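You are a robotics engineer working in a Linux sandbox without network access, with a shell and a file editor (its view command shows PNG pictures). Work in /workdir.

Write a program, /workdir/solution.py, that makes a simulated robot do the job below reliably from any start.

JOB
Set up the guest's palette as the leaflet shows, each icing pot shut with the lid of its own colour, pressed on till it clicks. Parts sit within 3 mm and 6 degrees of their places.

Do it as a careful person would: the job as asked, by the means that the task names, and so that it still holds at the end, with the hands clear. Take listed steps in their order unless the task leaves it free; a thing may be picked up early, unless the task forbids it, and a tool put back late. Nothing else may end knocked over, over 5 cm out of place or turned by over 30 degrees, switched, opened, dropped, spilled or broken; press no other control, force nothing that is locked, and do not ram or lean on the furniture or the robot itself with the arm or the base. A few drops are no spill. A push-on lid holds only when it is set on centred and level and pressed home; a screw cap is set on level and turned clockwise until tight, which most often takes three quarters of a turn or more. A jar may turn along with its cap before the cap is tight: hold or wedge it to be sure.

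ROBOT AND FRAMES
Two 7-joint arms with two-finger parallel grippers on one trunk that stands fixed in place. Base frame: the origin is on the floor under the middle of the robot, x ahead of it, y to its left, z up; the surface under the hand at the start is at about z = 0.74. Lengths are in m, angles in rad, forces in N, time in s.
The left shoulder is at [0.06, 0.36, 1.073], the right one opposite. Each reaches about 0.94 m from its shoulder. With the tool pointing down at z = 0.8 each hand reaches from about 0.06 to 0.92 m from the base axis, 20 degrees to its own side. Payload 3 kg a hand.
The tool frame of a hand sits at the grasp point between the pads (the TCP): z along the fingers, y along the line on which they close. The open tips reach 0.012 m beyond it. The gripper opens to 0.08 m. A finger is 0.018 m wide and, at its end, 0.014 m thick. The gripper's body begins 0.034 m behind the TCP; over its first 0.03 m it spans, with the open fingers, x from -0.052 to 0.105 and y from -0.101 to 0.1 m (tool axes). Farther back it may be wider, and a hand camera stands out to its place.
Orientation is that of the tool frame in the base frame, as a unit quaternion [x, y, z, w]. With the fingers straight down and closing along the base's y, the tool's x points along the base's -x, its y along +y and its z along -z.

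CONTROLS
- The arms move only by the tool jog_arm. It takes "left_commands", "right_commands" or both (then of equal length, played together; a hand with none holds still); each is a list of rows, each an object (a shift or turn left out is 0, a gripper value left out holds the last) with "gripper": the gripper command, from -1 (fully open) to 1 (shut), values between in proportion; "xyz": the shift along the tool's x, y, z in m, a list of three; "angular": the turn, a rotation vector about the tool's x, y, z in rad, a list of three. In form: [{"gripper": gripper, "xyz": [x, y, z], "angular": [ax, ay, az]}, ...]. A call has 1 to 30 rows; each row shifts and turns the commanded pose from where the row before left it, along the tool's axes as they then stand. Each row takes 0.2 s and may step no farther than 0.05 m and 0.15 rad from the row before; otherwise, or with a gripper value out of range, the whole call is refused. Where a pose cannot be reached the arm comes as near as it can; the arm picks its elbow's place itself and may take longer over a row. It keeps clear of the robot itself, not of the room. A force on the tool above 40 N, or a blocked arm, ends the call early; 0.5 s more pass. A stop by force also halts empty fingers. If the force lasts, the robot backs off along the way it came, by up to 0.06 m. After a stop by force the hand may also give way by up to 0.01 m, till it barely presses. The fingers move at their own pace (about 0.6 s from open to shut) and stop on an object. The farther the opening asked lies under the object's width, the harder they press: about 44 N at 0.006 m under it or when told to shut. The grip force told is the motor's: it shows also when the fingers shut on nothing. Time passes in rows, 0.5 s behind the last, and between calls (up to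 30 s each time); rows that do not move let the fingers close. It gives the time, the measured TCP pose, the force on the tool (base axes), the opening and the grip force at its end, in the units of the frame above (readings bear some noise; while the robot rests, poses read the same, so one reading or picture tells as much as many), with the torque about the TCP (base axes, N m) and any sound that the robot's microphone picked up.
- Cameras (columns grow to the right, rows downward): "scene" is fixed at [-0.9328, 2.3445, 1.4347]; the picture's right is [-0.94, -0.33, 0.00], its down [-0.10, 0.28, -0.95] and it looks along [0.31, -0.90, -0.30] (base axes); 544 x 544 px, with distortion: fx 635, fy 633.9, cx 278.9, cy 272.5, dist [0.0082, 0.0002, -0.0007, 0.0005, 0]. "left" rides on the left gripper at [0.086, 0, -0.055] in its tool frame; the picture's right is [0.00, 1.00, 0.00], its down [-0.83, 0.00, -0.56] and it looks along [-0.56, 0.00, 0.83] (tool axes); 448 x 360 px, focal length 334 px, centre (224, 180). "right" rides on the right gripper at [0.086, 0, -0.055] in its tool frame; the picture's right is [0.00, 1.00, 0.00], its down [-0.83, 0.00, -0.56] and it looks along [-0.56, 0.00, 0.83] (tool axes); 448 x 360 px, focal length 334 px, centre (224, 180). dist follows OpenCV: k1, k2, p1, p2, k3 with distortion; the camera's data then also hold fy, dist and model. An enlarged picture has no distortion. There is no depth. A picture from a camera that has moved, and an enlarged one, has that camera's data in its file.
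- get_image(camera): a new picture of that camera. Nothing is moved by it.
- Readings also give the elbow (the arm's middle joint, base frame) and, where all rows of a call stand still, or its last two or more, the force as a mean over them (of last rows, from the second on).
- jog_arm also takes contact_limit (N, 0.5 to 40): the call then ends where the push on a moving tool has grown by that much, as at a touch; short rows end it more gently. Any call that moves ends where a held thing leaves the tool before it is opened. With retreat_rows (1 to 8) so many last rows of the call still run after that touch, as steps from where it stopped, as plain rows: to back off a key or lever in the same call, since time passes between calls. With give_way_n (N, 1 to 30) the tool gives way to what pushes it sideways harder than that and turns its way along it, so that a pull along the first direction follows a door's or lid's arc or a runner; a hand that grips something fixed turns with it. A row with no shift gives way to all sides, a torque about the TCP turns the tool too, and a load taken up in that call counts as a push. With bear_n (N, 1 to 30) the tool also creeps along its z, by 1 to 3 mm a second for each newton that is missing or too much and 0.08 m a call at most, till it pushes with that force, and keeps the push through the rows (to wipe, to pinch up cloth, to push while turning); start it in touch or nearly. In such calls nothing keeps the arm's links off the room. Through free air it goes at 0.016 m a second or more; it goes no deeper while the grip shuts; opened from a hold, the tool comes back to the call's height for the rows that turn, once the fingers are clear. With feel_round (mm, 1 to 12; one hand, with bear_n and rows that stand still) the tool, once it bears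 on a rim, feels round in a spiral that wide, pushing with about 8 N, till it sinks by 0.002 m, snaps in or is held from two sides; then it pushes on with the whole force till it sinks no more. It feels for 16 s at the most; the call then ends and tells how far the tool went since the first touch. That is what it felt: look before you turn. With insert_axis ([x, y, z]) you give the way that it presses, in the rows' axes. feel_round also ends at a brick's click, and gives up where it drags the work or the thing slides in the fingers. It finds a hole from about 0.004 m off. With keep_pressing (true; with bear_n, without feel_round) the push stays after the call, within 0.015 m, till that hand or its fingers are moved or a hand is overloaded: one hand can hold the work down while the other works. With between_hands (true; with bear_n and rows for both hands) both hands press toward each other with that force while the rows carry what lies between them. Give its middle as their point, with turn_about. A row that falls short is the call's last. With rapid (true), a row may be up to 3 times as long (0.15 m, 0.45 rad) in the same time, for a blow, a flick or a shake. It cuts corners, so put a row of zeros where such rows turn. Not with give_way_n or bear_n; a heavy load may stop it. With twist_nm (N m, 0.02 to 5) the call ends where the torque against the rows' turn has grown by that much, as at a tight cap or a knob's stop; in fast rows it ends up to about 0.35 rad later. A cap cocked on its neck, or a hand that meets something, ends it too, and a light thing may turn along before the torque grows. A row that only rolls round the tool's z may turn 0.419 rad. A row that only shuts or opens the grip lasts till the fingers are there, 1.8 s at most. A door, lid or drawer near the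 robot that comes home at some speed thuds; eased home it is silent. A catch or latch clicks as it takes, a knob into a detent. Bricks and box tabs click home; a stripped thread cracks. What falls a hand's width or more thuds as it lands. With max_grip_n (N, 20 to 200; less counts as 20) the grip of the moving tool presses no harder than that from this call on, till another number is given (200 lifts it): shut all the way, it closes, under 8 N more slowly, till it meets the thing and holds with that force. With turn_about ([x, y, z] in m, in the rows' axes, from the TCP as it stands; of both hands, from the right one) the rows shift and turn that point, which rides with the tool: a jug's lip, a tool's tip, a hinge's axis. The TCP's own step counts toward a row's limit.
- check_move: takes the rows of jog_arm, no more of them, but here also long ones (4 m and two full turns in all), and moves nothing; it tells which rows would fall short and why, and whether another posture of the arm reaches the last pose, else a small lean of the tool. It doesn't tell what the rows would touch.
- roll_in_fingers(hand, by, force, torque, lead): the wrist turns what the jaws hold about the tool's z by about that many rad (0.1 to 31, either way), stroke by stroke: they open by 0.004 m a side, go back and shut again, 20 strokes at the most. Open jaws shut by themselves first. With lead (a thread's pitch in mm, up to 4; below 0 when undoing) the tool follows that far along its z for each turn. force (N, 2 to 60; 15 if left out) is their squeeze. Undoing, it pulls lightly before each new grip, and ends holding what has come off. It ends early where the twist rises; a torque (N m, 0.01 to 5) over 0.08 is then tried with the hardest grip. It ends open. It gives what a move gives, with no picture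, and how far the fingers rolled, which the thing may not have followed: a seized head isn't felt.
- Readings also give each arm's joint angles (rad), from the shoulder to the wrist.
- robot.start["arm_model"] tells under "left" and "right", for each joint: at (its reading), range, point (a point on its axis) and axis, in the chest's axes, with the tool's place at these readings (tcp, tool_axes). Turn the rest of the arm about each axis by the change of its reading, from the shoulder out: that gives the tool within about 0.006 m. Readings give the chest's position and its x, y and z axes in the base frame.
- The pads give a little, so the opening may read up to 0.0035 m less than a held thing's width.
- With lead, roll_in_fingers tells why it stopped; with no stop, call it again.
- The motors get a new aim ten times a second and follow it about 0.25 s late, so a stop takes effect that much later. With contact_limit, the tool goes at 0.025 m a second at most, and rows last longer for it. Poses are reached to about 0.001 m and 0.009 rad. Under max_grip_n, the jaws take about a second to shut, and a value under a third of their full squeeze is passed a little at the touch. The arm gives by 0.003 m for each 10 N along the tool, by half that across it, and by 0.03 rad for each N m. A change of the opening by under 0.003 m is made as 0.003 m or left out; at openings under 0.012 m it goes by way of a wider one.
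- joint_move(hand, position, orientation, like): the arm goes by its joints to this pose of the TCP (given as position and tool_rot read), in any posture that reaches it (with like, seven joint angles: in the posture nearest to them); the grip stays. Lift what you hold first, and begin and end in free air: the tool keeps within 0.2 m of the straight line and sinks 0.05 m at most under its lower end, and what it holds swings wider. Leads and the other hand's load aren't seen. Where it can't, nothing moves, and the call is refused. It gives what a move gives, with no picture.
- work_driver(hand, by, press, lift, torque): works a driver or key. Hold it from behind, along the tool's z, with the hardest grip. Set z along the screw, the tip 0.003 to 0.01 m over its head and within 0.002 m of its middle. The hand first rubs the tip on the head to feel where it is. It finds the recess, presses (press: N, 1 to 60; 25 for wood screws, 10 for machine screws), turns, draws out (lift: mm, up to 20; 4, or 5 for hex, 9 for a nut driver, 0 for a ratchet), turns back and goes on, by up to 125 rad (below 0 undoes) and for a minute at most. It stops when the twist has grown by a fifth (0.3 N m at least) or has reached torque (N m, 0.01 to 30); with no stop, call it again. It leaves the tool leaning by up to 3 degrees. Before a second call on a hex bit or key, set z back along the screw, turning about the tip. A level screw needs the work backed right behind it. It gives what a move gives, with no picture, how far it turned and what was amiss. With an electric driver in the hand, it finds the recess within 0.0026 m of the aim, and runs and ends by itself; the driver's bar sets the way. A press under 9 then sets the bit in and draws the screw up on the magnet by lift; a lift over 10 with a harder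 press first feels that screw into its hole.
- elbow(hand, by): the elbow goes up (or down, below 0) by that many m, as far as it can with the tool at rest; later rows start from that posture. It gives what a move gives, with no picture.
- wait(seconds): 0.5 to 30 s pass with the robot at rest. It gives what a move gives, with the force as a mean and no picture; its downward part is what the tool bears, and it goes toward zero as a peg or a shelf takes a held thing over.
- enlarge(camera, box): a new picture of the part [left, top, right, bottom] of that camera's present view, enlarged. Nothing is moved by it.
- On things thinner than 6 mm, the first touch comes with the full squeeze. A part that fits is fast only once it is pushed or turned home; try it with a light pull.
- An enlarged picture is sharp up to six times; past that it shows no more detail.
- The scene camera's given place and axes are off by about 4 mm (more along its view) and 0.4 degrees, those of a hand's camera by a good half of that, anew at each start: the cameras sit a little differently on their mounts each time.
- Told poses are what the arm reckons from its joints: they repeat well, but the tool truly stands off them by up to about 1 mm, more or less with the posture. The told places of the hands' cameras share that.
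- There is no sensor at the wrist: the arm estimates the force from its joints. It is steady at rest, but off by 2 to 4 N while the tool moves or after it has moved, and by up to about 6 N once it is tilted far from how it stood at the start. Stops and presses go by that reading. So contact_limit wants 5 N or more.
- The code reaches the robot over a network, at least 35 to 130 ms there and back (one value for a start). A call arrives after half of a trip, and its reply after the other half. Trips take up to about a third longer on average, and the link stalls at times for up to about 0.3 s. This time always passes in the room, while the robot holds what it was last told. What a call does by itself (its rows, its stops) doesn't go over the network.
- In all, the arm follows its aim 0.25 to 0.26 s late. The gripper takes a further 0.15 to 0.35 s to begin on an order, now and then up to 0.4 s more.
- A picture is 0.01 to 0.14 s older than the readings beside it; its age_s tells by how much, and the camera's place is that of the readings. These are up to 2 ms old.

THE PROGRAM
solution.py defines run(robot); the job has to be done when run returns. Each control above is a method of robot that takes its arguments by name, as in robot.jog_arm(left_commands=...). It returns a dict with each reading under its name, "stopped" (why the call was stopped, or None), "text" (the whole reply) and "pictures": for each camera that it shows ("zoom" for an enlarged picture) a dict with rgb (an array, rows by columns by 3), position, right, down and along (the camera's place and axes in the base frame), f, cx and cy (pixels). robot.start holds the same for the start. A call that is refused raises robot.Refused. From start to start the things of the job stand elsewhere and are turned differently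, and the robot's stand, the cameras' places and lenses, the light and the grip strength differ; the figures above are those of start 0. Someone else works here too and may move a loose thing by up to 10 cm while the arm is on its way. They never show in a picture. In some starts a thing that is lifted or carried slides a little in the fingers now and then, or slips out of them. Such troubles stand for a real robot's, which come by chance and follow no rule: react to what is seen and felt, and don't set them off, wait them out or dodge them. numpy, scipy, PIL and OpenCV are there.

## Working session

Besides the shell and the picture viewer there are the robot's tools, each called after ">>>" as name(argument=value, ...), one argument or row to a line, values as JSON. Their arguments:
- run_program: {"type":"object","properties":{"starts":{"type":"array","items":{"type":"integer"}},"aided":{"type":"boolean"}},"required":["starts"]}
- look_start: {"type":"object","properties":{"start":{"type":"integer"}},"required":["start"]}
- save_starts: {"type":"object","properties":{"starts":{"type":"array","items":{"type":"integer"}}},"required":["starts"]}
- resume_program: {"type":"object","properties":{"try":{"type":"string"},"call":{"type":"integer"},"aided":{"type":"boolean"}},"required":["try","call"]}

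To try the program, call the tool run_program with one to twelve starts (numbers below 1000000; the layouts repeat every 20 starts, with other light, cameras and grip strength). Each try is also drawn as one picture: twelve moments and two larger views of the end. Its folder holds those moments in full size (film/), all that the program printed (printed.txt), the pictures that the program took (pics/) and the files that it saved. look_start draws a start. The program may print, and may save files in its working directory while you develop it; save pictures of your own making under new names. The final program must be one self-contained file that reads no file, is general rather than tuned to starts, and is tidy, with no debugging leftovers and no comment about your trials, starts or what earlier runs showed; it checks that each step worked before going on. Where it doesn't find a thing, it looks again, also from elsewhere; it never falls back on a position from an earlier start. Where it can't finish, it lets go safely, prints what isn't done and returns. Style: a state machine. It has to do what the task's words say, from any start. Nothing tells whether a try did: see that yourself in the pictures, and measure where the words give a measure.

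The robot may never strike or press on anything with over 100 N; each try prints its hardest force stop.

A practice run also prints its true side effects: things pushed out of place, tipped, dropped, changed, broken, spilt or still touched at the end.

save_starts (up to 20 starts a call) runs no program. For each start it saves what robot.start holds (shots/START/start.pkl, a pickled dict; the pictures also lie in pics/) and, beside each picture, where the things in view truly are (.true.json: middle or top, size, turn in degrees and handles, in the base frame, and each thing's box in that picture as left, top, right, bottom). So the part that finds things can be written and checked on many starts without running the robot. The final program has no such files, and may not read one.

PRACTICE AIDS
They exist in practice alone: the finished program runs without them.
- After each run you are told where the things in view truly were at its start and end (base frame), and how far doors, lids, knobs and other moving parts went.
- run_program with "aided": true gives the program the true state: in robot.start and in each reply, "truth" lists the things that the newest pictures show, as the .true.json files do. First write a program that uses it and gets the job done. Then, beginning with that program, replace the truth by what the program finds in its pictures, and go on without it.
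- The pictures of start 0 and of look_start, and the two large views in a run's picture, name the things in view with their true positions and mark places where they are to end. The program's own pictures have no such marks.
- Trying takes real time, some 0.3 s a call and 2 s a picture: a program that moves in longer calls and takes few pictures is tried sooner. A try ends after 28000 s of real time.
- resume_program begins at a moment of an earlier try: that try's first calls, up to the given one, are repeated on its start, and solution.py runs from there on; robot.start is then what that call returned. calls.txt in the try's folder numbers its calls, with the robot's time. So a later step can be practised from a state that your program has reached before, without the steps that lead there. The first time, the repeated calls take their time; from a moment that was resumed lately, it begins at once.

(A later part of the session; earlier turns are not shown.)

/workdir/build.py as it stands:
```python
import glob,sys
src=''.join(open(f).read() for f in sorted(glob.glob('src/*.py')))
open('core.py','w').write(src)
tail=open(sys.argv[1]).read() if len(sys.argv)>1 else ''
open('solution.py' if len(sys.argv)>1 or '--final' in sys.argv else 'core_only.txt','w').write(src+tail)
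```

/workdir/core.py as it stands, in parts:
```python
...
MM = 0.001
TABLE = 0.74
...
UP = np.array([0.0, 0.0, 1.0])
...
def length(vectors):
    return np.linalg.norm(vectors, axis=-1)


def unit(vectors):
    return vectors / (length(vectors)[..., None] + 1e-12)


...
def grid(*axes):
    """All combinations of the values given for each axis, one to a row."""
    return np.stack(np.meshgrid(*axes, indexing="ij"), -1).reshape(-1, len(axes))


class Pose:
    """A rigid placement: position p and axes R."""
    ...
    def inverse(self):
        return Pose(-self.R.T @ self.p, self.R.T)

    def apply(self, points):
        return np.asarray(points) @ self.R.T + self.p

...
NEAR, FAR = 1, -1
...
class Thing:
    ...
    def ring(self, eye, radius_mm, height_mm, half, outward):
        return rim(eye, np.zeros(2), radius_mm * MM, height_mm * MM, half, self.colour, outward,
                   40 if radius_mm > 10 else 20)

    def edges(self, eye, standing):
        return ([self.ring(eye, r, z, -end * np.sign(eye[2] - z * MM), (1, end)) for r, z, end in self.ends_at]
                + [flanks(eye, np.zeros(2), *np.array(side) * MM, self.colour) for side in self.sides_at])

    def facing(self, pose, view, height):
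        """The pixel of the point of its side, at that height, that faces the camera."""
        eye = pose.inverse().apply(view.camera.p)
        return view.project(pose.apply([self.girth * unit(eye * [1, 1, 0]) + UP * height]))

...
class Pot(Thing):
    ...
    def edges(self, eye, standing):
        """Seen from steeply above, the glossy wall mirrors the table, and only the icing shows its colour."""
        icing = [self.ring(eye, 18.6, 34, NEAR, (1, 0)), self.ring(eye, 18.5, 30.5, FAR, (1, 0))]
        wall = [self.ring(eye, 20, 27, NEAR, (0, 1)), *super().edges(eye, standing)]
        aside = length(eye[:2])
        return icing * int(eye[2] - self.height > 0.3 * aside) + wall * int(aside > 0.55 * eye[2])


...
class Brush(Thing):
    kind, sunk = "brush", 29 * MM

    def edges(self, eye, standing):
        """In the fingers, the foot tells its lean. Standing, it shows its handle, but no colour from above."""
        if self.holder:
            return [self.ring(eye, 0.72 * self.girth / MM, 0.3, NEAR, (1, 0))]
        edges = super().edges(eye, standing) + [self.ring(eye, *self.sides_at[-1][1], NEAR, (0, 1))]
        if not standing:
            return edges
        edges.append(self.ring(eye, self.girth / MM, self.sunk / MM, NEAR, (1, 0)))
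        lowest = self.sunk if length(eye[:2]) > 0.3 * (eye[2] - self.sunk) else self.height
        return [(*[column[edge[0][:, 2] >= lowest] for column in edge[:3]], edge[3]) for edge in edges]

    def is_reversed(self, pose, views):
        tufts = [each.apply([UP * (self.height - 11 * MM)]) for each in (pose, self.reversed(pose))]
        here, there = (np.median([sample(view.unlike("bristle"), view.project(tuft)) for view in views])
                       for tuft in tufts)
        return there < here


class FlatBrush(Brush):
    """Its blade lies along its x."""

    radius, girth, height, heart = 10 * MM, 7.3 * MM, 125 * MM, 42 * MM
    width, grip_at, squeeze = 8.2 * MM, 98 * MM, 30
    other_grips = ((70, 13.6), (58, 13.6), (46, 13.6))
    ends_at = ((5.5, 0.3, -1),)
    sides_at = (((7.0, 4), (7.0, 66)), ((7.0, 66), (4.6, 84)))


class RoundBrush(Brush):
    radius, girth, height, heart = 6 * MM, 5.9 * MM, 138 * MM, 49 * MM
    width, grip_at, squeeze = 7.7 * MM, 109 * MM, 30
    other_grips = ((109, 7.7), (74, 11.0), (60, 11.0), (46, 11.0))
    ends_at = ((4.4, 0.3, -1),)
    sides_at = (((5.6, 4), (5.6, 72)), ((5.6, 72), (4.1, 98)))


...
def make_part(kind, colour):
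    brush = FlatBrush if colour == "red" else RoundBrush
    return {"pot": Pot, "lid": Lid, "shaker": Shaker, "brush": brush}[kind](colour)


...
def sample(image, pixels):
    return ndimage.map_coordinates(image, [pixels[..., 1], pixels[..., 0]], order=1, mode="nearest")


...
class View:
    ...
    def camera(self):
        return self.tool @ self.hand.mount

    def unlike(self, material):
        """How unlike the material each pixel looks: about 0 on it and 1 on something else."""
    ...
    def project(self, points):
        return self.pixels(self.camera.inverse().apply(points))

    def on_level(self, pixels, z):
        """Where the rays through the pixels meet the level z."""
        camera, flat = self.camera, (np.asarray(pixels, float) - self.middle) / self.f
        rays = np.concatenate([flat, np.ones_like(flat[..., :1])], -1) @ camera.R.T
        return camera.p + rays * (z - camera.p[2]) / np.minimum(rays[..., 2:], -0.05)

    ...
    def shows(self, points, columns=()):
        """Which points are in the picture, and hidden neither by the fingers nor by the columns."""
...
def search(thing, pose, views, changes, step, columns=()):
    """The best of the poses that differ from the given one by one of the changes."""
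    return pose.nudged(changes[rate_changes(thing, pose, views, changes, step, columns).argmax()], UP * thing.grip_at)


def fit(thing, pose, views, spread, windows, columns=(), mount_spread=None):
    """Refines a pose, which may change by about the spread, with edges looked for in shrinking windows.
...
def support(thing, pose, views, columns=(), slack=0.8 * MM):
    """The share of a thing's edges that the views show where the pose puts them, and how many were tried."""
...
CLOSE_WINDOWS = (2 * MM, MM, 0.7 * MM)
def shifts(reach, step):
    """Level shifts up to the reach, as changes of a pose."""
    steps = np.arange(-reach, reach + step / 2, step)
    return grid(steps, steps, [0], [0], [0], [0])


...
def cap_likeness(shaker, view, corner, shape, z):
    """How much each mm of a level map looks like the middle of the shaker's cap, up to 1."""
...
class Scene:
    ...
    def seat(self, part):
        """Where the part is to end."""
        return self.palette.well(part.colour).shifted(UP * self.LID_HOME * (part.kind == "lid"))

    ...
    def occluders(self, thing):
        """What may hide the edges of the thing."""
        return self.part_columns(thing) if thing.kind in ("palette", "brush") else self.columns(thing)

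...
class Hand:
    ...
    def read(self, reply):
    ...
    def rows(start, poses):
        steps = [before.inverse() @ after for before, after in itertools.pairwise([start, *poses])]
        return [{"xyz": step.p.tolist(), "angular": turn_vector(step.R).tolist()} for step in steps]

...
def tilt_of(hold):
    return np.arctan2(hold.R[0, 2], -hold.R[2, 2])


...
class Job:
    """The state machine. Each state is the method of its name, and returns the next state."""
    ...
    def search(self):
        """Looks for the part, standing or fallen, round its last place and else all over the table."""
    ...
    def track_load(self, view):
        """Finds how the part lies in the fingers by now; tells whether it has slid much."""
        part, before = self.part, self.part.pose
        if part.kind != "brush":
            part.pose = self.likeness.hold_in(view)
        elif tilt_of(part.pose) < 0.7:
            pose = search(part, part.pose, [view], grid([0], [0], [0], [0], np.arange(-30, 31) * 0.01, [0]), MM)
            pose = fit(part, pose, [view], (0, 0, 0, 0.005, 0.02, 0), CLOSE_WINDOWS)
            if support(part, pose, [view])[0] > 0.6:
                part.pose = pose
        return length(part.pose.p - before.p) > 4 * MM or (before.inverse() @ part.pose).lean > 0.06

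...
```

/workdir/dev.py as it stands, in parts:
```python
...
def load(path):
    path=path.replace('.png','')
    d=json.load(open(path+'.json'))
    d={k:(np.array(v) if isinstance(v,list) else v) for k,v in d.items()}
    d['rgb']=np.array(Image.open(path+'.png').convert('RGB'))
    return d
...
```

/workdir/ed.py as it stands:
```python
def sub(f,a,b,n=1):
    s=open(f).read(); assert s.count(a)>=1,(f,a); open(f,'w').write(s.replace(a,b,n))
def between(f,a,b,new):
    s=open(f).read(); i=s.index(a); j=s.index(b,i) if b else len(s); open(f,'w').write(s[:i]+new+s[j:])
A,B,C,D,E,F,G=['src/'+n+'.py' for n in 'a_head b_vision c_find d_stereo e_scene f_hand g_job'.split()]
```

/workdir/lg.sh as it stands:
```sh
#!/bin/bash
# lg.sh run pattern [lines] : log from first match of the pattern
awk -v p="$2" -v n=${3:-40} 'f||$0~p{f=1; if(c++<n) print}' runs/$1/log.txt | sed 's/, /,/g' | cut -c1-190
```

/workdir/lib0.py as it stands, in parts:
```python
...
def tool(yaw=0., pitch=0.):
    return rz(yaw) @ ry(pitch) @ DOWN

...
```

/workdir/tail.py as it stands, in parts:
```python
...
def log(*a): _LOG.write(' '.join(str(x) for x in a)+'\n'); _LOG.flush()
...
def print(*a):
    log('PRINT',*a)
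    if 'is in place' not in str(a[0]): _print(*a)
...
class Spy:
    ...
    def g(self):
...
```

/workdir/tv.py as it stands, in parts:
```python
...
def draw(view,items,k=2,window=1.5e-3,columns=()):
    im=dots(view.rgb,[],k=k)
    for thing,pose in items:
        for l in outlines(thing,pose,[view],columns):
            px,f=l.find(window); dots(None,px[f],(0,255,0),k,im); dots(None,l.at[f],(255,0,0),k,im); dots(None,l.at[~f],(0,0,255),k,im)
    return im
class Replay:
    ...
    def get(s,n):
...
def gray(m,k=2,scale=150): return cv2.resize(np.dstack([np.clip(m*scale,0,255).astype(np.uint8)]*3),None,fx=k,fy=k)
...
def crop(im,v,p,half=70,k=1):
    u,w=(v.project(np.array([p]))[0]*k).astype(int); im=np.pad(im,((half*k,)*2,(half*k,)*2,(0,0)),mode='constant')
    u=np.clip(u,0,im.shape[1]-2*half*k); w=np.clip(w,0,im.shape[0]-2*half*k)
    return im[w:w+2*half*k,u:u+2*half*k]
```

```bash
cd /workdir && ./lg.sh 019_start8 "slipped" 45 | grep -v "pal#"; echo; grep -h -E "SHORT|REFUSED|CHECK|SLID" runs/019_*/log.txt | cut -c1-170 | head; grep -c missed runs/019_*/log.txt | sed 's/runs.019_start//;s/.log.txt//' | tr '\n' ' '; echo; grep -h "prof MISSED" runs/019_*/log.txt; grep -h "prof RELEASE" runs/019_*/log.txt | awk 'NR%6==0'
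```

```text
PRINT The yellow pot has slipped out of the fingers.
[112 178s 305r] search yellow pot right
  found [585.0,-91.6,757.8] err [-0.3,1.0,0.7] tilt 2.7/0
[130 207s 346r] plan yellow pot right
  plan right cost 3.13 tilt 0 yaw 38 39 lean 0 0 at [585.0,-91.6,757.8] aside False grip [0.0,0.0,29.0] open 0.013
[131 207s 351r] approach yellow pot right
  seen err [0.8,1.0,0.8] tilt 0.0/0
[133 215s 360r] grasp yellow pot right
  hold#137 by [-0.3,0.8,0.0] w 0.0388 f 24.1 err [-0.1,0.7,-0.2] tilt 0.3/0
[138 221s 373r] carry yellow pot right
[139 222s 378r] aim yellow pot right
  load#140 kept by [0.0,0.0,0.0] 0.0deg kin err [0.2,1.4,0.6] tilt 0.2/0 err [0.2,1.4,0.6] tilt 0.2/0
[142 227s 389r] insert yellow pot right
  left 0.1 F [-0.5,-0.4,0.6] w 0.0388
[143 229s 394r] release yellow pot right
[145 232s 397r] verify yellow pot right
PRINT The yellow pot is in place.
[146 232s 398r] next_part yellow pot right
[146 232s 398r] plan teal pot right
  plan right cost 3.13 tilt 0 yaw 53 54 lean 0 0 at [376.8,-130.9,740.0] aside False grip [0.0,0.0,29.0] open 0.013
[147 232s 399r] approach teal pot right
  seen err [-0.1,0.9,0.0] tilt 0.0/0
[149 236s 403r] grasp teal pot right
  hold#153 by [-0.6,0.7,0.0] w 0.0388 f 23.8 err [-0.6,0.5,-0.0] tilt 0.3/0
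[154 242s 410r] carry teal pot right
[155 244s 413r] aim teal pot right
  load#156 kept by [0.0,0.0,0.0] 0.0deg kin err [0.6,0.6,0.4] tilt 0.1/0 err [0.6,0.6,0.4] tilt 0.1/0
[158 249s 420r] insert teal pot right
  left 0.2 F [0.5,-0.2,1.7] w 0.0388
[159 251s 422r] release teal pot right
[161 254s 426r] verify teal pot right
PRINT The teal pot is in place.
[162 254s 427r] next_part teal pot right
[162 254s 427r] plan orange pot right
  plan right cost 3.14 tilt 0 yaw 53 53 lean 0 0 at [426.7,69.9,740.0] aside False grip [0.0,0.0,29.0] open 0.013
[163 254s 428r] approach orange pot right
  seen err [-0.3,0.5,0.0] tilt 0.0/0
[165 257s 430r] grasp orange pot right
  hold#169 by [-0.2,0.6,0.0] w 0.0391 f 25.4 err [-0.3,0.2,-0.0] tilt 0.3/0
[170 262s 436r] carry orange pot right

  CHECK left hand would fall short: row 3 (row 3: the arm would meet the other arm; short by 0.031 m and 0.07 rad; another posture of the arm reaches the last pose)
  CHECK left hand would fall short: row 3 (row 3: the arm would meet the other arm; short by 0.031 m and 0.087 rad; another posture of the arm reaches the last pose)
  load#386 SLID by [0.0, 0.0, -0.0] 5.3deg kin err [1.1, -0.6, 14.3] tilt 0.1/1 err [1.1, -3.9, 14.4] tilt 5.2/1
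  load#392 SLID by [-0.0, -0.0, -0.0] -6.4deg kin err [1.1, -5.4, 0.3] tilt 0.3/6 err [1.0, -1.4, 0.5] tilt 6.2/6
  CHECK left hand would fall short: row 3 (row 3: the arm would meet the other arm; short by 0.007 m and 0.017 rad; another posture of the arm reaches the last pose)
  CHECK left hand would fall short: row 3 (row 3: the arm would meet the other arm; short by 0.005 m and 0.0 rad; another posture of the arm reaches the last pose)
14:0 15:2 16:0 17:0 18:1 19:2 20:0 21:0 22:0 23:0 8:0 9:0 
  prof MISSED 10.6:1 8.8:-0 7.2:0 6.4:1 6.2:4 6.0:7 5.9:10
  prof MISSED 10.3:2 9.5:-1 8.0:0 7.5:2 7.5:7 7.3:9 6.9:11
  prof MISSED 10.8:-1 9.4:-1 7.9:-2 7.5:1 7.4:5 7.1:6 6.6:8
  prof MISSED 10.5:-0 9.2:-1 8.8:1 8.7:2 8.7:5 8.7:8
  prof RELEASE 11.3:1 9.9:1 8.5:1 6.8:0 4.8:1 3.6:1 1.4:3 1.2:7 1.2:11 1.0:17 0.2:20
  prof RELEASE 10.4:-0 9.0:-1 7.2:-1 6.8:2 4.2:0 3.2:-0 1.6:2 1.5:6 1.3:13 1.2:16 0.4:21
  prof RELEASE 10.6:1 9.8:1 8.0:1 6.6:4 5.9:5 2.6:2 1.3:2 1.1:7 1.3:10 1.2:15 1.1:18 -0.1:20
  prof RELEASE 11.4:4 9.2:4 8.4:5 6.2:4 4.6:5 3.8:4 1.7:4 1.5:9 1.4:13 1.3:19 1.2:24 -0.0:26
  prof RELEASE 11.0:1 9.6:1 8.2:-0 6.1:-0 4.7:-0 3.4:-1 1.3:1 1.1:7 1.0:12 0.7:17 0.0:21
  prof RELEASE 10.3:1 9.5:-1 8.2:-0 7.4:2 7.4:3 7.0:6 2.1:0 1.9:5 1.9:8 1.8:12 1.5:17 0.5:19
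  prof RELEASE 10.0:1 9.0:0 7.5:1 6.2:1 4.6:0 2.9:0 1.3:5 1.2:9 1.1:16 1.0:20 0.1:24
  prof RELEASE 10.4:-1 9.5:-2 8.3:-2 6.2:-2 5.8:-0 3.0:-2 1.2:-2 0.9:4 0.8:8 0.7:14 0.5:18 -0.2:21
  prof RELEASE 10.3:-1 9.3:-1 7.9:-1 6.4:-1 4.8:-1 3.3:-0 1.4:1 1.2:6 1.4:12 1.2:16 0.1:20
  prof RELEASE 11.4:2 9.2:1 8.1:1 6.5:0 5.1:0 3.8:2 1.5:4 1.4:8 1.3:12 1.1:17 1.0:21 0.1:23
  prof RELEASE 10.8:0 9.4:2 7.8:0 6.7:-0 6.5:2 3.6:-0 1.3:1 1.2:5 1.1:10 1.0:15 0.7:18 -0.4:21
  prof RELEASE 10.1:1 9.3:1 7.8:1 6.4:1 5.0:1 3.3:1 1.2:2 1.0:9 0.8:14 0.7:18 -0.3:24
```

```bash
cd /workdir && grep -l SLID runs/019_*/log.txt; grep -l CHECK runs/019_*/log.txt; awk '/^\[/{gsub(/[\[\]sr]/,"",$2); if(p!="" && $2-t>14) print p, "took", $2-t; t=$2; p=$0}' runs/019_start8/log.txt; echo; ./lg.sh 019_start18 "plan red brush" 5;  grep -B14 -A22 -m1 SLID runs/019_start1[589]/log.txt -h | sed 's/, /,/g' | cut -c1-170
```

```text
runs/019_start18/log.txt
runs/019_start18/log.txt
runs/019_start9/log.txt
[4 6 7r] survey None left took 68
[64 74 181r] plan green pot right took 23
[112 178 305r] search yellow pot right took 29
[345 467 719r] search white shaker right took 231

[372 506s 783r] plan red brush left
  plan right cost 2.92 tilt -12 yaw 71 90 lean 0 0 at [558.5,-372.4,744.0] aside False grip [0.0,0.0,98.0] open 0.018
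[375 512s 787r] approach red brush right
  seen err [1.0,-0.1,0.5] tilt 0.0/0
[380 522s 797r] grasp red brush right
[368 501s 776r] insert black shaker left
  left 0.2 F [0.7,0.2,1.0] w 0.0302
[369 503s 780r] release black shaker left
[371 506s 782r] verify black shaker left
  pal#372 True seatmove [0.1,-0.1] sup 0.80/114 err [0.7,0.5,0.0] tilt 0.0/0 
PRINT The black shaker is in place.
[372 506s 783r] next_part black shaker left
[372 506s 783r] plan red brush left
  plan right cost 2.92 tilt -12 yaw 71 90 lean 0 0 at [558.5,-372.4,744.0] aside False grip [0.0,0.0,98.0] open 0.018
[375 512s 787r] approach red brush right
  seen err [1.0,-0.1,0.5] tilt 0.0/0
[380 522s 797r] grasp red brush right
[384 528s 804r] carry red brush right
[385 532s 808r] aim red brush right
  load#386 SLID by [0.0,0.0,-0.0] 5.3deg kin err [1.1,-0.6,14.3] tilt 0.1/1 err [1.1,-3.9,14.4] tilt 5.2/1
[386 532s 809r] carry red brush right
[387 533s 811r] aim red brush right
  load#388 kept by [0.0,0.0,-0.0] -0.2deg kin err [0.8,-5.4,14.1] tilt 0.3/6 err [0.8,-5.3,14.1] tilt 0.2/6
  pal#388 True seatmove [0.5,-0.6] sup 0.94/84 err [1.2,-0.1,0.0] tilt 0.0/0 miss [0.2,-0.2,55.1]
  STOP 389 jog_arm {'contact_limit': 7} stopped in row 3 (right hand): the force on the tool changed by as much as was asked; the commanded pose now lies on the row's lin
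[389 534s 814r] missed red brush right
[390 536s 815r] carry red brush right
[391 537s 817r] aim red brush right
  load#392 SLID by [-0.0,-0.0,-0.0] -6.4deg kin err [1.1,-5.4,0.3] tilt 0.3/6 err [1.0,-1.4,0.5] tilt 6.2/6
[392 537s 818r] carry red brush right
[393 538s 820r] aim red brush right
  load#394 kept by [-0.0,-0.0,-0.0] 0.1deg kin err [0.8,-1.7,0.1] tilt 0.1/1 err [0.8,-1.7,0.1] tilt 0.1/1
  pal#394 True seatmove [0.1,-0.2] sup 0.96/100 err [1.2,-0.3,0.0] tilt 0.0/0 miss [-0.2,-1.4,55.1]
[396 541s 824r] insert red brush right
  left 0.6 F [-0.1,-0.2,4.0] w 0.0076
[397 545s 831r] release red brush right
[399 548s 834r] verify red brush right
  pal#400 True seatmove [0.2,-0.0] sup 0.97/87 err [1.6,-0.3,0.0] tilt 0.0/0 
PRINT The red brush is in place.
[403 552s 840r] next_part red brush right
[403 552s 840r] plan blue brush right
  plan right cost 0.06 tilt 0 yaw 37 45 lean 0 0 at [576.4,-322.8,744.0] aside False grip [0.0,0.0,109.0] open 0.018
```

```bash
cd /workdir && grep -h "missing" runs/01[89]_*/log.txt | sed 's/.*missing//' | tr '\n' ' '; ./lg.sh 019_start8 "search white shaker" 16; cat > t1.py <<'E'
from tv import *
R=Replay('019_start18'); ims=[]
for n in (386,388,392,394):
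    v,sc,p=R.get(n); ims.append(draw(v,[(p,p.pose)],k=2)[100:620,330:570])
R=Replay('019_start17')
ns=[n for n in R.V if R.V[n]['part'] and R.V[n]['part'][0]=='brush' and R.V[n]['parts'][R.V[n]['part']][1]]
for n in ns:
    v,sc,p=R.get(n); ims.append(draw(v,[(p,p.pose)],k=2)[100:620,330:570])
cv2.imwrite('v/a.png',np.hstack(ims)[...,::-1])
E
python t1.py
```

```text
 []  []  []  []  ['black shaker']  []  []  []  []  []  []  []  []  []  ['white shaker']  [] [345 467s 719r] search white shaker right
  pal#349 True seatmove [0.0,-0.3] sup 0.76/341 err [0.4,1.4,0.0] tilt 0.0/0 
  pal#376 True seatmove [-1.6,-0.9] sup 0.87/145 err [-1.2,0.6,0.0] tilt 0.0/0 
  pal#394 True seatmove [2.2,1.2] sup 0.45/130 err [1.0,1.7,0.0] tilt 0.0/0 
  pal#406 True seatmove [-1.1,-0.8] sup 0.74/263 err [-0.0,0.9,0.0] tilt 0.0/0 
  pal#435 True seatmove [0.8,0.5] sup 0.57/227 err [0.7,1.3,0.0] tilt 0.0/0 
  pal#448 True seatmove [-1.5,-1.0] sup 0.36/219 err [-0.8,0.6,0.0] tilt 0.0/0 
  found [695.2,174.2,738.8] err [-1.0,-0.5,-1.2] tilt 1.3/0
[460 698s 999r] plan white shaker left
  plan left cost 0.25 tilt 0 yaw -15 -6 lean 0 0 at [695.2,174.2,738.8] aside False grip [0.0,0.0,52.0] open 0.013
[461 698s 1002r] approach white shaker left
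  seen err [-0.4,-0.3,-1.2] tilt 0.0/0
[463 709s 1007r] grasp white shaker left
  hold#467 by [-1.4,0.0,0.0] w 0.0304 f 24.8 err [-1.7,0.3,-1.2] tilt 0.0/0
[468 714s 1013r] carry white shaker left
[469 717s 1017r] aim white shaker left
```

View /workdir/v/a.png

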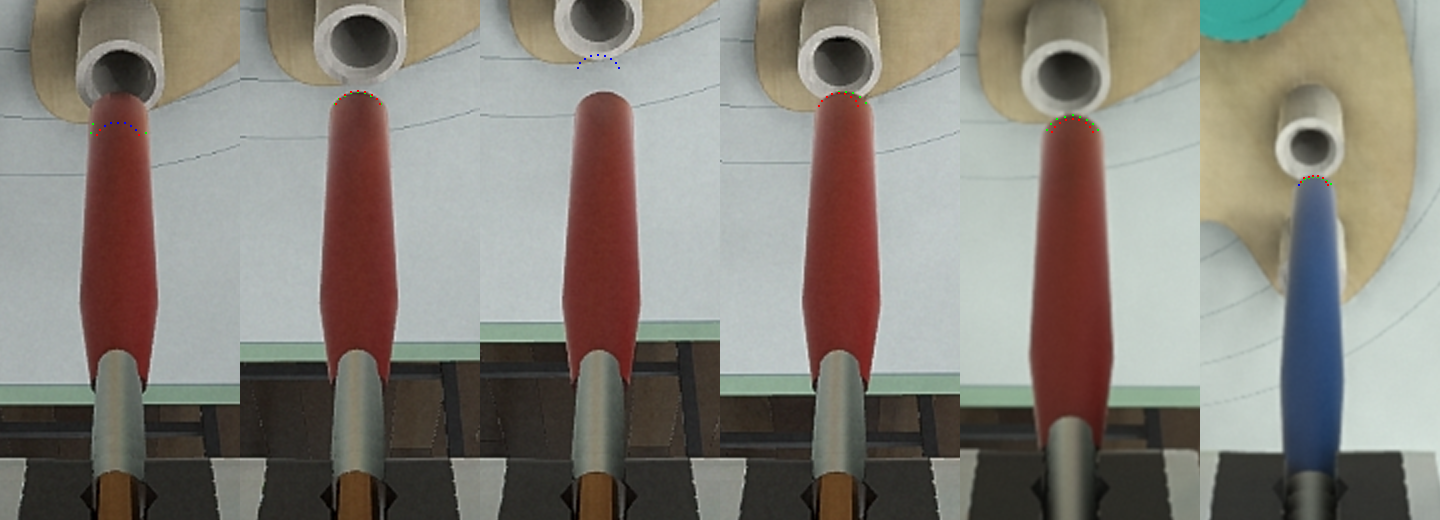

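```bash
cd /workdir && python - <<'E'
import glob,re,numpy as np
for f in sorted(glob.glob('runs/01[89]_*/log.txt')):
    L=open(f).read().split('\n')
    for i,l in enumerate(L):
        m=re.search(r'load#(\d+) (\w+) by (\[.*?\]) (\S+) kin err (\[.*?\]) tilt (\S+) err (\[.*?\])',l)
        if m and (np.abs(eval(m.group(5))).max()>1.9 or np.abs(eval(m.group(3))).max()>.5): print(f[9:16],L[i-1].split('] ')[1],m.groups())
E
cat > t1.py <<'E'
from tv import *
for run,key in (('019_start8',('shaker','white')),('019_start14',('shaker','black'))):
  for run in glob.glob('runs/01[89]_*'):
    if f"'{key[1]} shaker'" not in open(run+'/log.txt').read(): continue
    R=Replay(run[5:]); ns=sorted(R.V)[:27]; print(run,ns)
    d=pickle.load(open(run+'/scene.pkl','rb'))
    T=[t for t in R.V[ns[-1]]['truth'] if 'shaker' in t['name']]
    T={tuple(t['centre']) for n in ns for t in R.V[n]['truth'] if 'shaker' in t['name']}; print(T,[d['parts']['shaker',c] and d['parts']['shaker',c][0] for c in('white','black')])
    known=[d['parts']['shaker',c][0] for c in('white','black') if d['parts']['shaker',c]][0]
    c=np.array(max(T,key=lambda t:length(t-known))); ims=[]; p=make_part(*key)
    for n in ns:
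        v=R.get(n)[0]
        if v.shows(np.array([c+UP*.03]))[0]:
            l=cap_likeness(p,v,c[:2]-.02,(41,41),TABLE).max(); print(n,round(l,2),round(length(v.camera.p-c),2),end=' | ')
            ims.append(cv2.resize(crop(v.rgb,v,c+UP*.015,30),None,fx=2,fy=2))
    cv2.imwrite(f'v/{key[1]}.png',np.hstack(ims[:12])[...,::-1]); print()
a,b=cv2.imread('v/white.png'),cv2.imread('v/black.png'); w=max(a.shape[1],b.shape[1])
cv2.imwrite('v/a.png',np.vstack([np.pad(x,((0,0),(0,w-x.shape[1]),(0,0))) for x in(a,b)]))
E
python t1.py
```

```text
start12 aim white shaker left ('346', 'kept', '[0.0, 0.0, 0.0]', '0.0deg', '[2.5, -0.2, 0.2]', '0.0/0', '[2.5, -0.2, 0.2]')
start12 aim black shaker left ('362', 'kept', '[-0.0, 0.0, -0.0]', '0.0deg', '[2.2, -0.3, -0.1]', '0.1/0', '[2.2, -0.3, -0.1]')
start13 aim teal lid right ('176', 'kept', '[0.0, 0.0, 0.0]', '0.0deg', '[76.5, 135.9, 79.4]', '0.3/0', '[76.5, 135.9, 79.4]')
start4/ aim teal lid right ('177', 'kept', '[-0.1, 0.0, -0.7]', '0.1deg', '[-0.1, 0.7, -0.6]', '0.3/1', '[-0.2, 0.6, -1.3]')
start7/ aim teal lid right ('197', 'kept', '[0.0, 0.0, 0.0]', '0.0deg', '[89.7, -50.6, 79.2]', '0.6/0', '[89.7, -50.6, 79.2]')
start14 aim teal lid right ('201', 'kept', '[0.0, 0.0, 0.0]', '0.0deg', '[97.0, -22.3, 78.6]', '0.1/0', '[97.0, -22.3, 78.6]')
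start14 aim orange lid right ('225', 'kept', '[0.0, 0.0, 0.0]', '0.0deg', '[-0.6, -2.0, -0.3]', '0.2/0', '[-0.6, -2.0, -0.3]')
start15 aim green lid right ('248', 'kept', '[0.1, 0.0, -0.8]', '0.1deg', '[-0.4, 0.6, 0.1]', '0.1/0', '[-0.3, 0.6, -0.7]')
start15 aim red brush right ('384', 'kept', '[0.0, 0.0, 0.0]', '0.0deg', '[0.1, -0.3, 10.8]', '0.2/0', '[0.1, -0.3, 10.8]')
start16 aim teal lid left ('193', 'kept', '[0.0, 0.0, 0.0]', '0.0deg', '[82.6, 26.3, 77.5]', '0.0/0', '[82.6, 26.3, 77.5]')
start16 aim red brush right ('384', 'kept', '[0.0, 0.0, -0.0]', '-0.0deg', '[-0.7, -2.2, -0.4]', '0.1/0', '[-0.6, -2.2, -0.4]')
start18 aim teal lid left ('176', 'kept', '[0.0, 0.0, 0.0]', '0.0deg', '[83.1, 18.4, 78.5]', '0.0/0', '[83.1, 18.4, 78.5]')
start18 aim red brush right ('386', 'SLID', '[0.0, 0.0, -0.0]', '5.3deg', '[1.1, -0.6, 14.3]', '0.1/1', '[1.1, -3.9, 14.4]')
start18 aim red brush right ('388', 'kept', '[0.0, 0.0, -0.0]', '-0.2deg', '[0.8, -5.4, 14.1]', '0.3/6', '[0.8, -5.3, 14.1]')
start18 aim red brush right ('392', 'SLID', '[-0.0, -0.0, -0.0]', '-6.4deg', '[1.1, -5.4, 0.3]', '0.3/6', '[1.0, -1.4, 0.5]')
start19 aim red brush right ('388', 'kept', '[0.0, 0.0, -0.0]', '-0.5deg', '[2.3, -1.7, -0.0]', '0.1/0', '[2.3, -1.3, -0.0]')
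start20 aim green pot left ('76', 'kept', '[-0.1, 0.0, -2.7]', '0.1deg', '[0.2, 0.3, 2.3]', '0.1/0', '[0.1, 0.4, -0.4]')
start21 aim teal lid right ('176', 'kept', '[0.0, 0.0, 0.0]', '0.0deg', '[83.6, 61.3, 78.8]', '0.2/0', '[83.6, 61.3, 78.8]')
start21 aim red brush left ('361', 'kept', '[0.0, 0.0, 0.0]', '-0.1deg', '[0.3, 2.1, 1.4]', '0.1/0', '[0.3, 2.0, 1.4]')
start23 aim orange lid right ('200', 'kept', '[-0.1, 0.0, -0.7]', '-0.3deg', '[0.3, -0.5, 0.8]', '0.3/0', '[0.2, -0.5, 0.1]')
start23 aim green lid right ('252', 'kept', '[0.0, 0.0, 0.0]', '0.0deg', '[0.2, -2.0, -0.2]', '0.2/0', '[0.2, -2.0, -0.2]')
start8/ aim teal lid right ('204', 'kept', '[0.0, 0.0, 0.0]', '0.0deg', '[119.0, 166.3, 77.0]', '0.1/0', '[119.0, 166.3, 77.0]')
start9/ aim green pot right ('76', 'kept', '[0.0, 0.0, 0.0]', '0.0deg', '[-2.4, 0.3, -0.2]', '0.2/0', '[-2.4, 0.3, -0.2]')
start9/ aim pink pot right ('92', 'kept', '[0.0, 0.0, 0.0]', '0.0deg', '[-2.0, -0.1, 0.2]', '0.2/0', '[-2.0, -0.1, 0.2]')
start9/ aim yellow pot right ('108', 'kept', '[0.0, 0.0, 0.0]', '0.0deg', '[-2.5, 0.2, 0.2]', '0.1/0', '[-2.5, 0.2, 0.2]')
start9/ aim teal lid right ('172', 'kept', '[0.0, 0.0, -0.0]', '0.0deg', '[-2.1, -1.2, 0.2]', '0.1/1', '[-2.1, -1.2, 0.2]')
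start9/ aim blue brush right ('383', 'kept', '[0.0, 0.0, 0.0]', '-0.2deg', '[-2.5, -0.5, 0.5]', '0.3/0', '[-2.4, -0.4, 0.5]')
runs/019_start8 [4, 6, 9, 12, 14, 16, 18, 22, 24, 26, 28, 33, 36, 39, 41, 43, 45, 48, 50, 52, 54, 58, 60, 62, 64, 69, 73]
{(0.568, 0.13, 0.77), (0.696, 0.174, 0.77)} [None, array([0.57, 0.13, 0.74])]
4 0.87 0.47 | 6 0.1 0.48 | 9 0.87 0.44 | 12 0.88 0.42 | 14 0.36 0.42 | 16 0.89 0.42 | 18 0.87 0.43 | 
runs/019_start14 [5, 7, 10, 13, 15, 17, 19, 23, 25, 27, 29, 34, 37, 40, 42, 44, 46, 49, 51, 53, 55, 59, 61, 63, 65, 68, 79]
{(0.592, 0.27, 0.77), (0.517, 0.269, 0.77)} [array([0.52, 0.27, 0.74]), None]
5 0.83 0.47 | 7 0.19 0.47 | 10 0.83 0.44 | 17 0.13 0.41 | 19 0.81 0.43 | 79 0.82 0.38 | 
```

View /workdir/v/a.png

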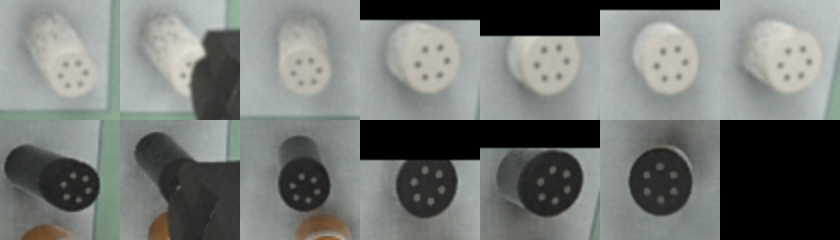

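```bash
cd /workdir && cat > t1.py <<'E'
from tv import *
def dbg(p,c,V,cols,reach=4*MM):
    half=int(reach/MM)+14; corner=c[:2]-half*MM
    for v in V:
        top=np.r_[c[:2],TABLE+p.height]+grid([-.01,.01],[-.01,.01],[0])
        if v.shows(top,cols).all():
            l=cap_likeness(p,v,corner,(2*half+1,)*2,TABLE)[13:-13,13:-13]; print(v.n,round(l.max(),2),np.array(np.unravel_index(l.argmax(),l.shape))-half+13,end=' | ')
    print()
for run,col,c in (('019_start8','white',[.696,.174,.74]),('019_start14','black',[.592,.27,.74])):
    R=Replay(run); ns=sorted(R.V); c=np.array(c); p=make_part('shaker',col)
    last=R.get(ns[26])[0].hand
    V=[R.get(n)[0] for n in ns[:25]]
    mounts={R.V[n]['side']:Pose(*R.V[n]['mount']) for n in ns[:60]}
    for v in V: v.hand.mount=mounts[v.hand.side]
    dbg(p,c,V,[],8*MM)
    if col=='white':
        for n in ns:
            if 345<n<462:
                v,sc,q=R.get(n); print(n,v.hand.side[0],np.round(v.on_level(v.middle,TABLE)[:2],2),round(v.camera.p[2],2),end=' : '); dbg(p,c,[v],sc.occluders(q),8*MM)
E
python t1.py
```

```text
4 0.83 [0 0] | 6 0.09 [-6 -5] | 9 0.89 [0 0] | 12 0.84 [0 1] | 14 0.25 [ 8 -9] | 16 0.88 [0 1] | 18 0.84 [0 1] | 
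349 r [ 0.61 -0.08] 1.15 : 
353 r [ 0.61 -0.08] 1.15 : 
357 r [ 0.61 -0.08] 1.15 : 
359 r [ 0.77 -0.12] 1.04 : 
361 r [ 0.83 -0.1 ] 1.04 : 
364 r [ 0.84 -0.15] 1.02 : 
369 l [0.68 0.17] 1.01 : 369 0.85 [-1  0] | 
371 l [0.7  0.16] 1.0 : 371 0.88 [-1  0] | 
373 l [0.71 0.18] 1.0 : 373 0.83 [-1  0] | 
376 l [0.61 0.21] 1.15 : 376 0.83 [-1  0] | 
379 l [0.61 0.21] 1.14 : 379 0.82 [-1  0] | 
382 l [0.61 0.22] 1.14 : 382 0.89 [-1  0] | 
384 l [0.68 0.17] 1.0 : 384 0.82 [-1  0] | 
386 l [0.7  0.16] 1.0 : 386 0.87 [-1  0] | 
388 l [0.71 0.18] 1.0 : 388 0.85 [-1  0] | 
394 r [ 0.61 -0.38] 1.15 : 
398 r [ 0.61 -0.38] 1.15 : 
402 r [ 0.61 -0.39] 1.15 : 
406 r [0.43 0.07] 1.15 : 406 0.84 [0 0] | 
410 r [0.43 0.07] 1.15 : 
414 r [0.43 0.07] 1.15 : 
419 l [0.68 0.17] 1.0 : 419 0.87 [-1  0] | 
421 l [0.7  0.16] 1.0 : 421 0.87 [-1  0] | 
423 l [0.71 0.18] 1.0 : 423 0.82 [0 0] | 
425 l [0.71 0.18] 1.0 : 425 0.87 [-1  0] | 
427 l [0.7  0.16] 1.0 : 427 0.87 [-1  0] | 
429 l [0.68 0.17] 1.0 : 429 0.86 [-1  0] | 
435 r [ 0.43 -0.23] 1.15 : 
439 r [ 0.43 -0.23] 1.15 : 
443 r [ 0.43 -0.24] 1.15 : 
448 l [0.72 0.18] 1.14 : 448 0.86 [-1  0] | 
451 l [0.81 0.16] 1.14 : 451 0.87 [-1  0] | 
454 l [0.81 0.16] 1.14 : 454 0.87 [-1  1] | 
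456 l [0.71 0.18] 1.0 : 456 0.86 [-1  0] | 
458 l [0.7  0.16] 1.0 : 458 0.87 [-1  0] | 
460 l [0.68 0.17] 1.0 : 460 0.85 [-1  0] | 
5 0.89 [0 1] | 10 0.85 [1 1] | 19 0.86 [0 1] | 
```

```bash
cd /workdir && cat > t_br.py <<'E'
from tv import *
import re
ims=[]; rows={'red':[],'blue':[]}
for run in sorted(glob.glob('runs/01[89]_*')):
    R=Replay(run[5:]); seen=set()
    for n,d in R.V.items():
        if d['part'] and d['part'][0]=='brush' and d['parts'][d['part']][1] and d['part'] not in seen:
            seen.add(d['part']); v,sc,p=R.get(n)
            t=[t for t in d['truth'] if t['name']==('flat brush' if p.colour=='red' else 'round brush')]
            if not t: continue
            dz=((v.tool@p.pose).apply(UP*p.height/2)-t[0]['centre'])[2]
            true=p.pose@Pose(-UP*dz)
            eye=(true.inverse()@v.hand.mount).p; tw=unit(eye*[1,1,0])
            r0,z0=p.sides_at[-1][1]
            zs=np.arange(z0-12,z0+12,.1)*MM
            px=v.project((v.tool@true).apply(r0*MM*tw+zs[:,None]*UP))
            prof=sample(v.unlike(p.colour),px); g=ndimage.gaussian_filter1d(np.minimum(prof,1.0),4,order=1)
            rows[p.colour].append((run[14:],round(np.degrees(tilt_of(true))),round(dz*1e3,1),round(zs[g.argmax()]*1e3,1),round(float(prof[:60].mean()),2),round(float(prof[-60:].mean()),2)))
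for k in rows: print(k,*[' '.join(map(str,r)) for r in rows[k]],sep=' | ')
E
python t_br.py
```

```text
red | 12 -12 0.4 80.2 0.11 0.95 | 13 -12 -0.0 79.8 0.15 0.94 | 4 -12 0.0 80.1 0.13 0.94 | 7 0 -0.3 79.0 0.19 0.94 | 14 -12 -0.5 79.6 0.12 0.96 | 15 0 10.8 79.0 0.18 0.94 | 16 -12 -0.4 79.6 0.12 0.95 | 17 -12 -0.4 78.7 0.15 0.94 | 18 -12 14.3 79.7 0.17 0.96 | 19 0 -0.0 80.3 0.18 0.94 | 20 0 0.3 80.7 0.16 0.93 | 21 0 1.4 81.2 0.09 0.96 | 22 -12 0.0 80.5 0.13 0.95 | 23 -12 -0.2 80.7 0.17 0.98 | 8 0 0.2 80.5 0.15 0.93 | 9 0 -0.3 79.3 0.17 0.94
blue | 12 0 0.3 98.8 0.08 1.08 | 13 0 0.0 97.9 0.11 1.16 | 4 0 -0.3 98.1 0.07 1.11 | 7 0 -0.1 97.7 0.08 1.17 | 14 0 0.5 98.8 0.05 1.17 | 15 0 0.5 98.1 0.07 1.12 | 16 0 0.4 98.2 0.09 1.13 | 17 0 0.5 97.4 0.06 1.1 | 18 0 -0.6 97.8 0.1 1.15 | 19 0 0.6 99.0 0.07 1.13 | 20 0 0.3 97.8 0.06 1.11 | 21 0 0.5 97.8 0.06 1.07 | 22 0 0.2 98.4 0.08 1.13 | 23 0 -0.3 97.5 0.12 1.09 | 8 0 -0.2 97.7 0.07 1.07 | 9 0 0.5 97.9 0.06 1.15
```

```bash
cd /workdir && python - <<'E'
from ed import *
between(B,'''    def edges(self, eye, standing):
        """In the fingers, the foot''','''        edges = super().edges(eye, standing) + [self.ring(eye, *self.sides_at[-1][1]''','''    def edges(self, eye, standing):
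        """In the fingers, the handle's two ends tell how it sits. Standing, it shows no colour from above."""
        if self.holder:
            toward, ones = unit(eye * [1, 1, 0]), np.ones((7, 1))
            across = np.cross(UP, toward)
            collar = (self.collar[0] * toward + self.collar[1] * UP + np.linspace(-across, across, 7)) * MM
            return [self.ring(eye, 0.72 * self.girth / MM, 0.3, NEAR, (1, 0)), (collar, ones * across, ones * UP, None)]
''')
sub(B,'''    kind, sunk = "brush", 29 * MM
''','''    kind, sunk = "brush", 29 * MM
    collar = ()         # in mm: where the ferrule hides the handle (radius, height)
''')
sub(B,'''    ends_at = ((5.5, 0.3, -1),)
''','''    collar, ends_at = (4.6, 80), ((5.5, 0.3, -1),)
''')
sub(B,'''    ends_at = ((4.4, 0.3, -1),)
''','''    collar, ends_at = (4.1, 98), ((4.4, 0.3, -1),)
''')
sub(G,'''            pose = search(part, part.pose, [view], grid([0], [0], [0], [0], np.arange(-30, 31) * 0.01, [0]), MM)
            pose = fit(part, pose, [view], (0, 0, 0, 0.005, 0.02, 0), CLOSE_WINDOWS)
''','''            changes = grid([0], [0], np.arange(-25, 10, 0.5) * MM, [0], np.arange(-30, 31) * 0.01, [0])
            pose = search(part, part.pose, [view], changes, MM)
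            pose = fit(part, pose, [view], (0, 0, MM, 0.005, 0.02, 0), CLOSE_WINDOWS)
''')
E
cat > t_br.py <<'E'
from tv import *
import types
for run in sorted(glob.glob('runs/01[89]_*')):
    R=Replay(run[5:]); seen=set(); s=run[14:]
    for n,d in R.V.items():
        if d['part'] and d['part'][0]=='brush' and d['parts'][d['part']][1] and d['part'] not in seen:
            seen.add(d['part']); v,sc,p=R.get(n)
            t=[t for t in d['truth'] if t['name']==('flat brush' if p.colour=='red' else 'round brush')]
            b=p.pose; Job.track_load(types.SimpleNamespace(part=p),v)
            e=lambda q:np.round(((v.tool@q).apply(UP*p.height/2)-t[0]['centre'])*1e3,1)
            s+=f" | {p.colour} {e(b)} {e(p.pose)} {np.degrees((v.tool@p.pose).lean):.1f} {support(p,p.pose,[v])[0]:.1f}"
    ns=sorted(R.V); 
    i=[i for i,n in enumerate(ns) if R.V[n]['part'] is None][-3:]; W=[R.get(ns[k]) for k in i]; V=[w[0] for w in W]; sc=W[0][1]
    for c in ('red','blue'):
        p=sc.parts['brush',c]; cols=sc.occluders(p); seat=sc.seat(p)
        pose=fit(p,search(p,Pose(seat.p),V,shifts(2*MM,2*MM),2*MM,cols),V,(.02,.02,0,.02,.02,0),(2.5*MM,1.5*MM,MM),cols); s+=" %.2f/%d"%support(p,pose,V,cols)
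    print(s)
E
python t_br.py
```

```text
12 | red [-0.8 -0.3  0.4] [-0.8 -0.4  0.3] 0.3 1.0 | blue [-0.6 -1.   0.3] [-0.4 -0.7  0.8] 0.6 0.9 0.79/149 0.81/190
13 | red [-1.3 -1.1 -0. ] [-1.3 -1.1 -0.2] 0.2 1.0 | blue [-1.4 -1.1  0. ] [-1.1 -0.8 -0.1] 0.5 0.9 0.78/149 0.80/128
4 | red [-0.7 -0.3  0. ] [-0.7 -0.3  0.1] 0.1 1.0 | blue [-0.8 -0.5 -0.3] [-0.6 -0.3  0.1] 0.7 0.9 0.60/154 0.62/190
7 | red [-0.9 -0.2 -0.3] [-1.  -0.4 -0.9] 0.5 0.9 | blue [-0.2 -0.1 -0.1] [-0.3  0.  -0.2] 0.2 0.9 0.73/168 0.81/128
14 | red [ 0.2 -1.9 -0.5] [ 0.1 -1.5 -0.5] 0.8 0.9 | blue [-0.9 -0.9  0.5] [-0.7 -0.6  0.8] 0.4 1.0 0.93/56 0.62/189
15 | red [ 0.1 -0.3 10.8] [ 0.1 -0.3 10.8] 0.2 0.1 | blue [-0.8 -0.4  0.5] [-0.7 -0.2  0.2] 0.4 0.9 0.76/153 0.81/192
16 | red [-0.7 -2.2 -0.4] [-0.6 -2.2 -0.4] 0.2 0.9 | blue [-1.3 -1.   0.4] [-1.  -0.8  0.2] 0.6 0.9 0.82/144 0.86/128
17 | red [-0.1  0.1 -0.4] [-0.1 -0.1 -1.2] 0.5 1.0 | blue [-1.2 -0.5  0.5] [-1.2 -0.5  0.5] 0.2 0.5 0.67/76 0.63/126
18 | red [ 1.1 -0.6 14.3] [ 1.2 -0.4 -0.3] 0.5 1.0 | blue [ 0.3 -1.  -0.6] [ 0.4 -0.9 -0.2] 0.2 0.9 0.79/153 0.78/190
19 | red [ 2.3 -1.7 -0. ] [ 2.3 -1.4  0.4] 0.4 1.0 | blue [ 0.7 -0.9  0.6] [ 0.8 -0.7  1.1] 0.4 0.9 0.78/148 0.66/191
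20 | red [ 0.2 -1.6  0.3] [ 0.3 -1.2  0.6] 0.6 0.9 | blue [ 0.6 -0.1  0.3] [ 0.7  0.  -0.1] 0.3 0.9 0.75/154 0.70/192
21 | red [0.3 2.1 1.4] [0.3 1.9 1.1] 0.3 0.9 | blue [-0.4  0.4  0.5] [ 0.5 -5.7 -0.7] 8.9 0.7 0.69/71 0.65/126
22 | red [-0.7 -0.7  0. ] [-0.7 -0.8  0.5] 0.1 1.0 | blue [-1.  -1.7  0.2] [-0.7 -1.3  0.4] 0.5 1.0 0.79/160 0.71/190
23 | red [-1.  -0.  -0.2] [-1.  -0.1  0.7] 0.6 0.9 | blue [-0.5 -0.1 -0.3] [-0.2 -0.1 -0.4] 0.1 1.0 0.66/165 0.66/192
8 | red [ 1.2 -1.3  0.2] [ 1.2 -1.1  0.4] 0.5 0.9 | blue [-0.9 -0.9 -0.2] [-0.1 -0.2 -0.4] 1.7 0.9 0.80/159 0.87/127
9 | red [-0.9 -0.8 -0.3] [-0.9 -1.  -0.6] 0.2 1.0 | blue [-2.5 -0.5  0.5] [-2.3 -0.4 -0.1] 0.6 0.9 0.74/168 0.68/128
```

```bash
cd /workdir && cat > t1.py <<'E'
from tv import *
import types
ims=[]
for run,c in (('019_start15','red'),('019_start21','blue'),('019_start17','blue'),('019_start8','blue')):
    R=Replay(run)
    n=[n for n,d in R.V.items() if d['part']==('brush',c) and d['parts'][d['part']][1]][0]
    v,sc,p=R.get(n); b=p.pose; Job.track_load(types.SimpleNamespace(part=p),v)
    ims.append(draw(v,[(p,b),(p,p.pose)],k=3)[150:900,580:770]); ims.append(gray(v.unlike(c),3)[150:900,580:770])
cv2.imwrite('v/a.png',np.hstack(ims)[...,::-1])
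E
python t1.py
```

```text
(no output)
```

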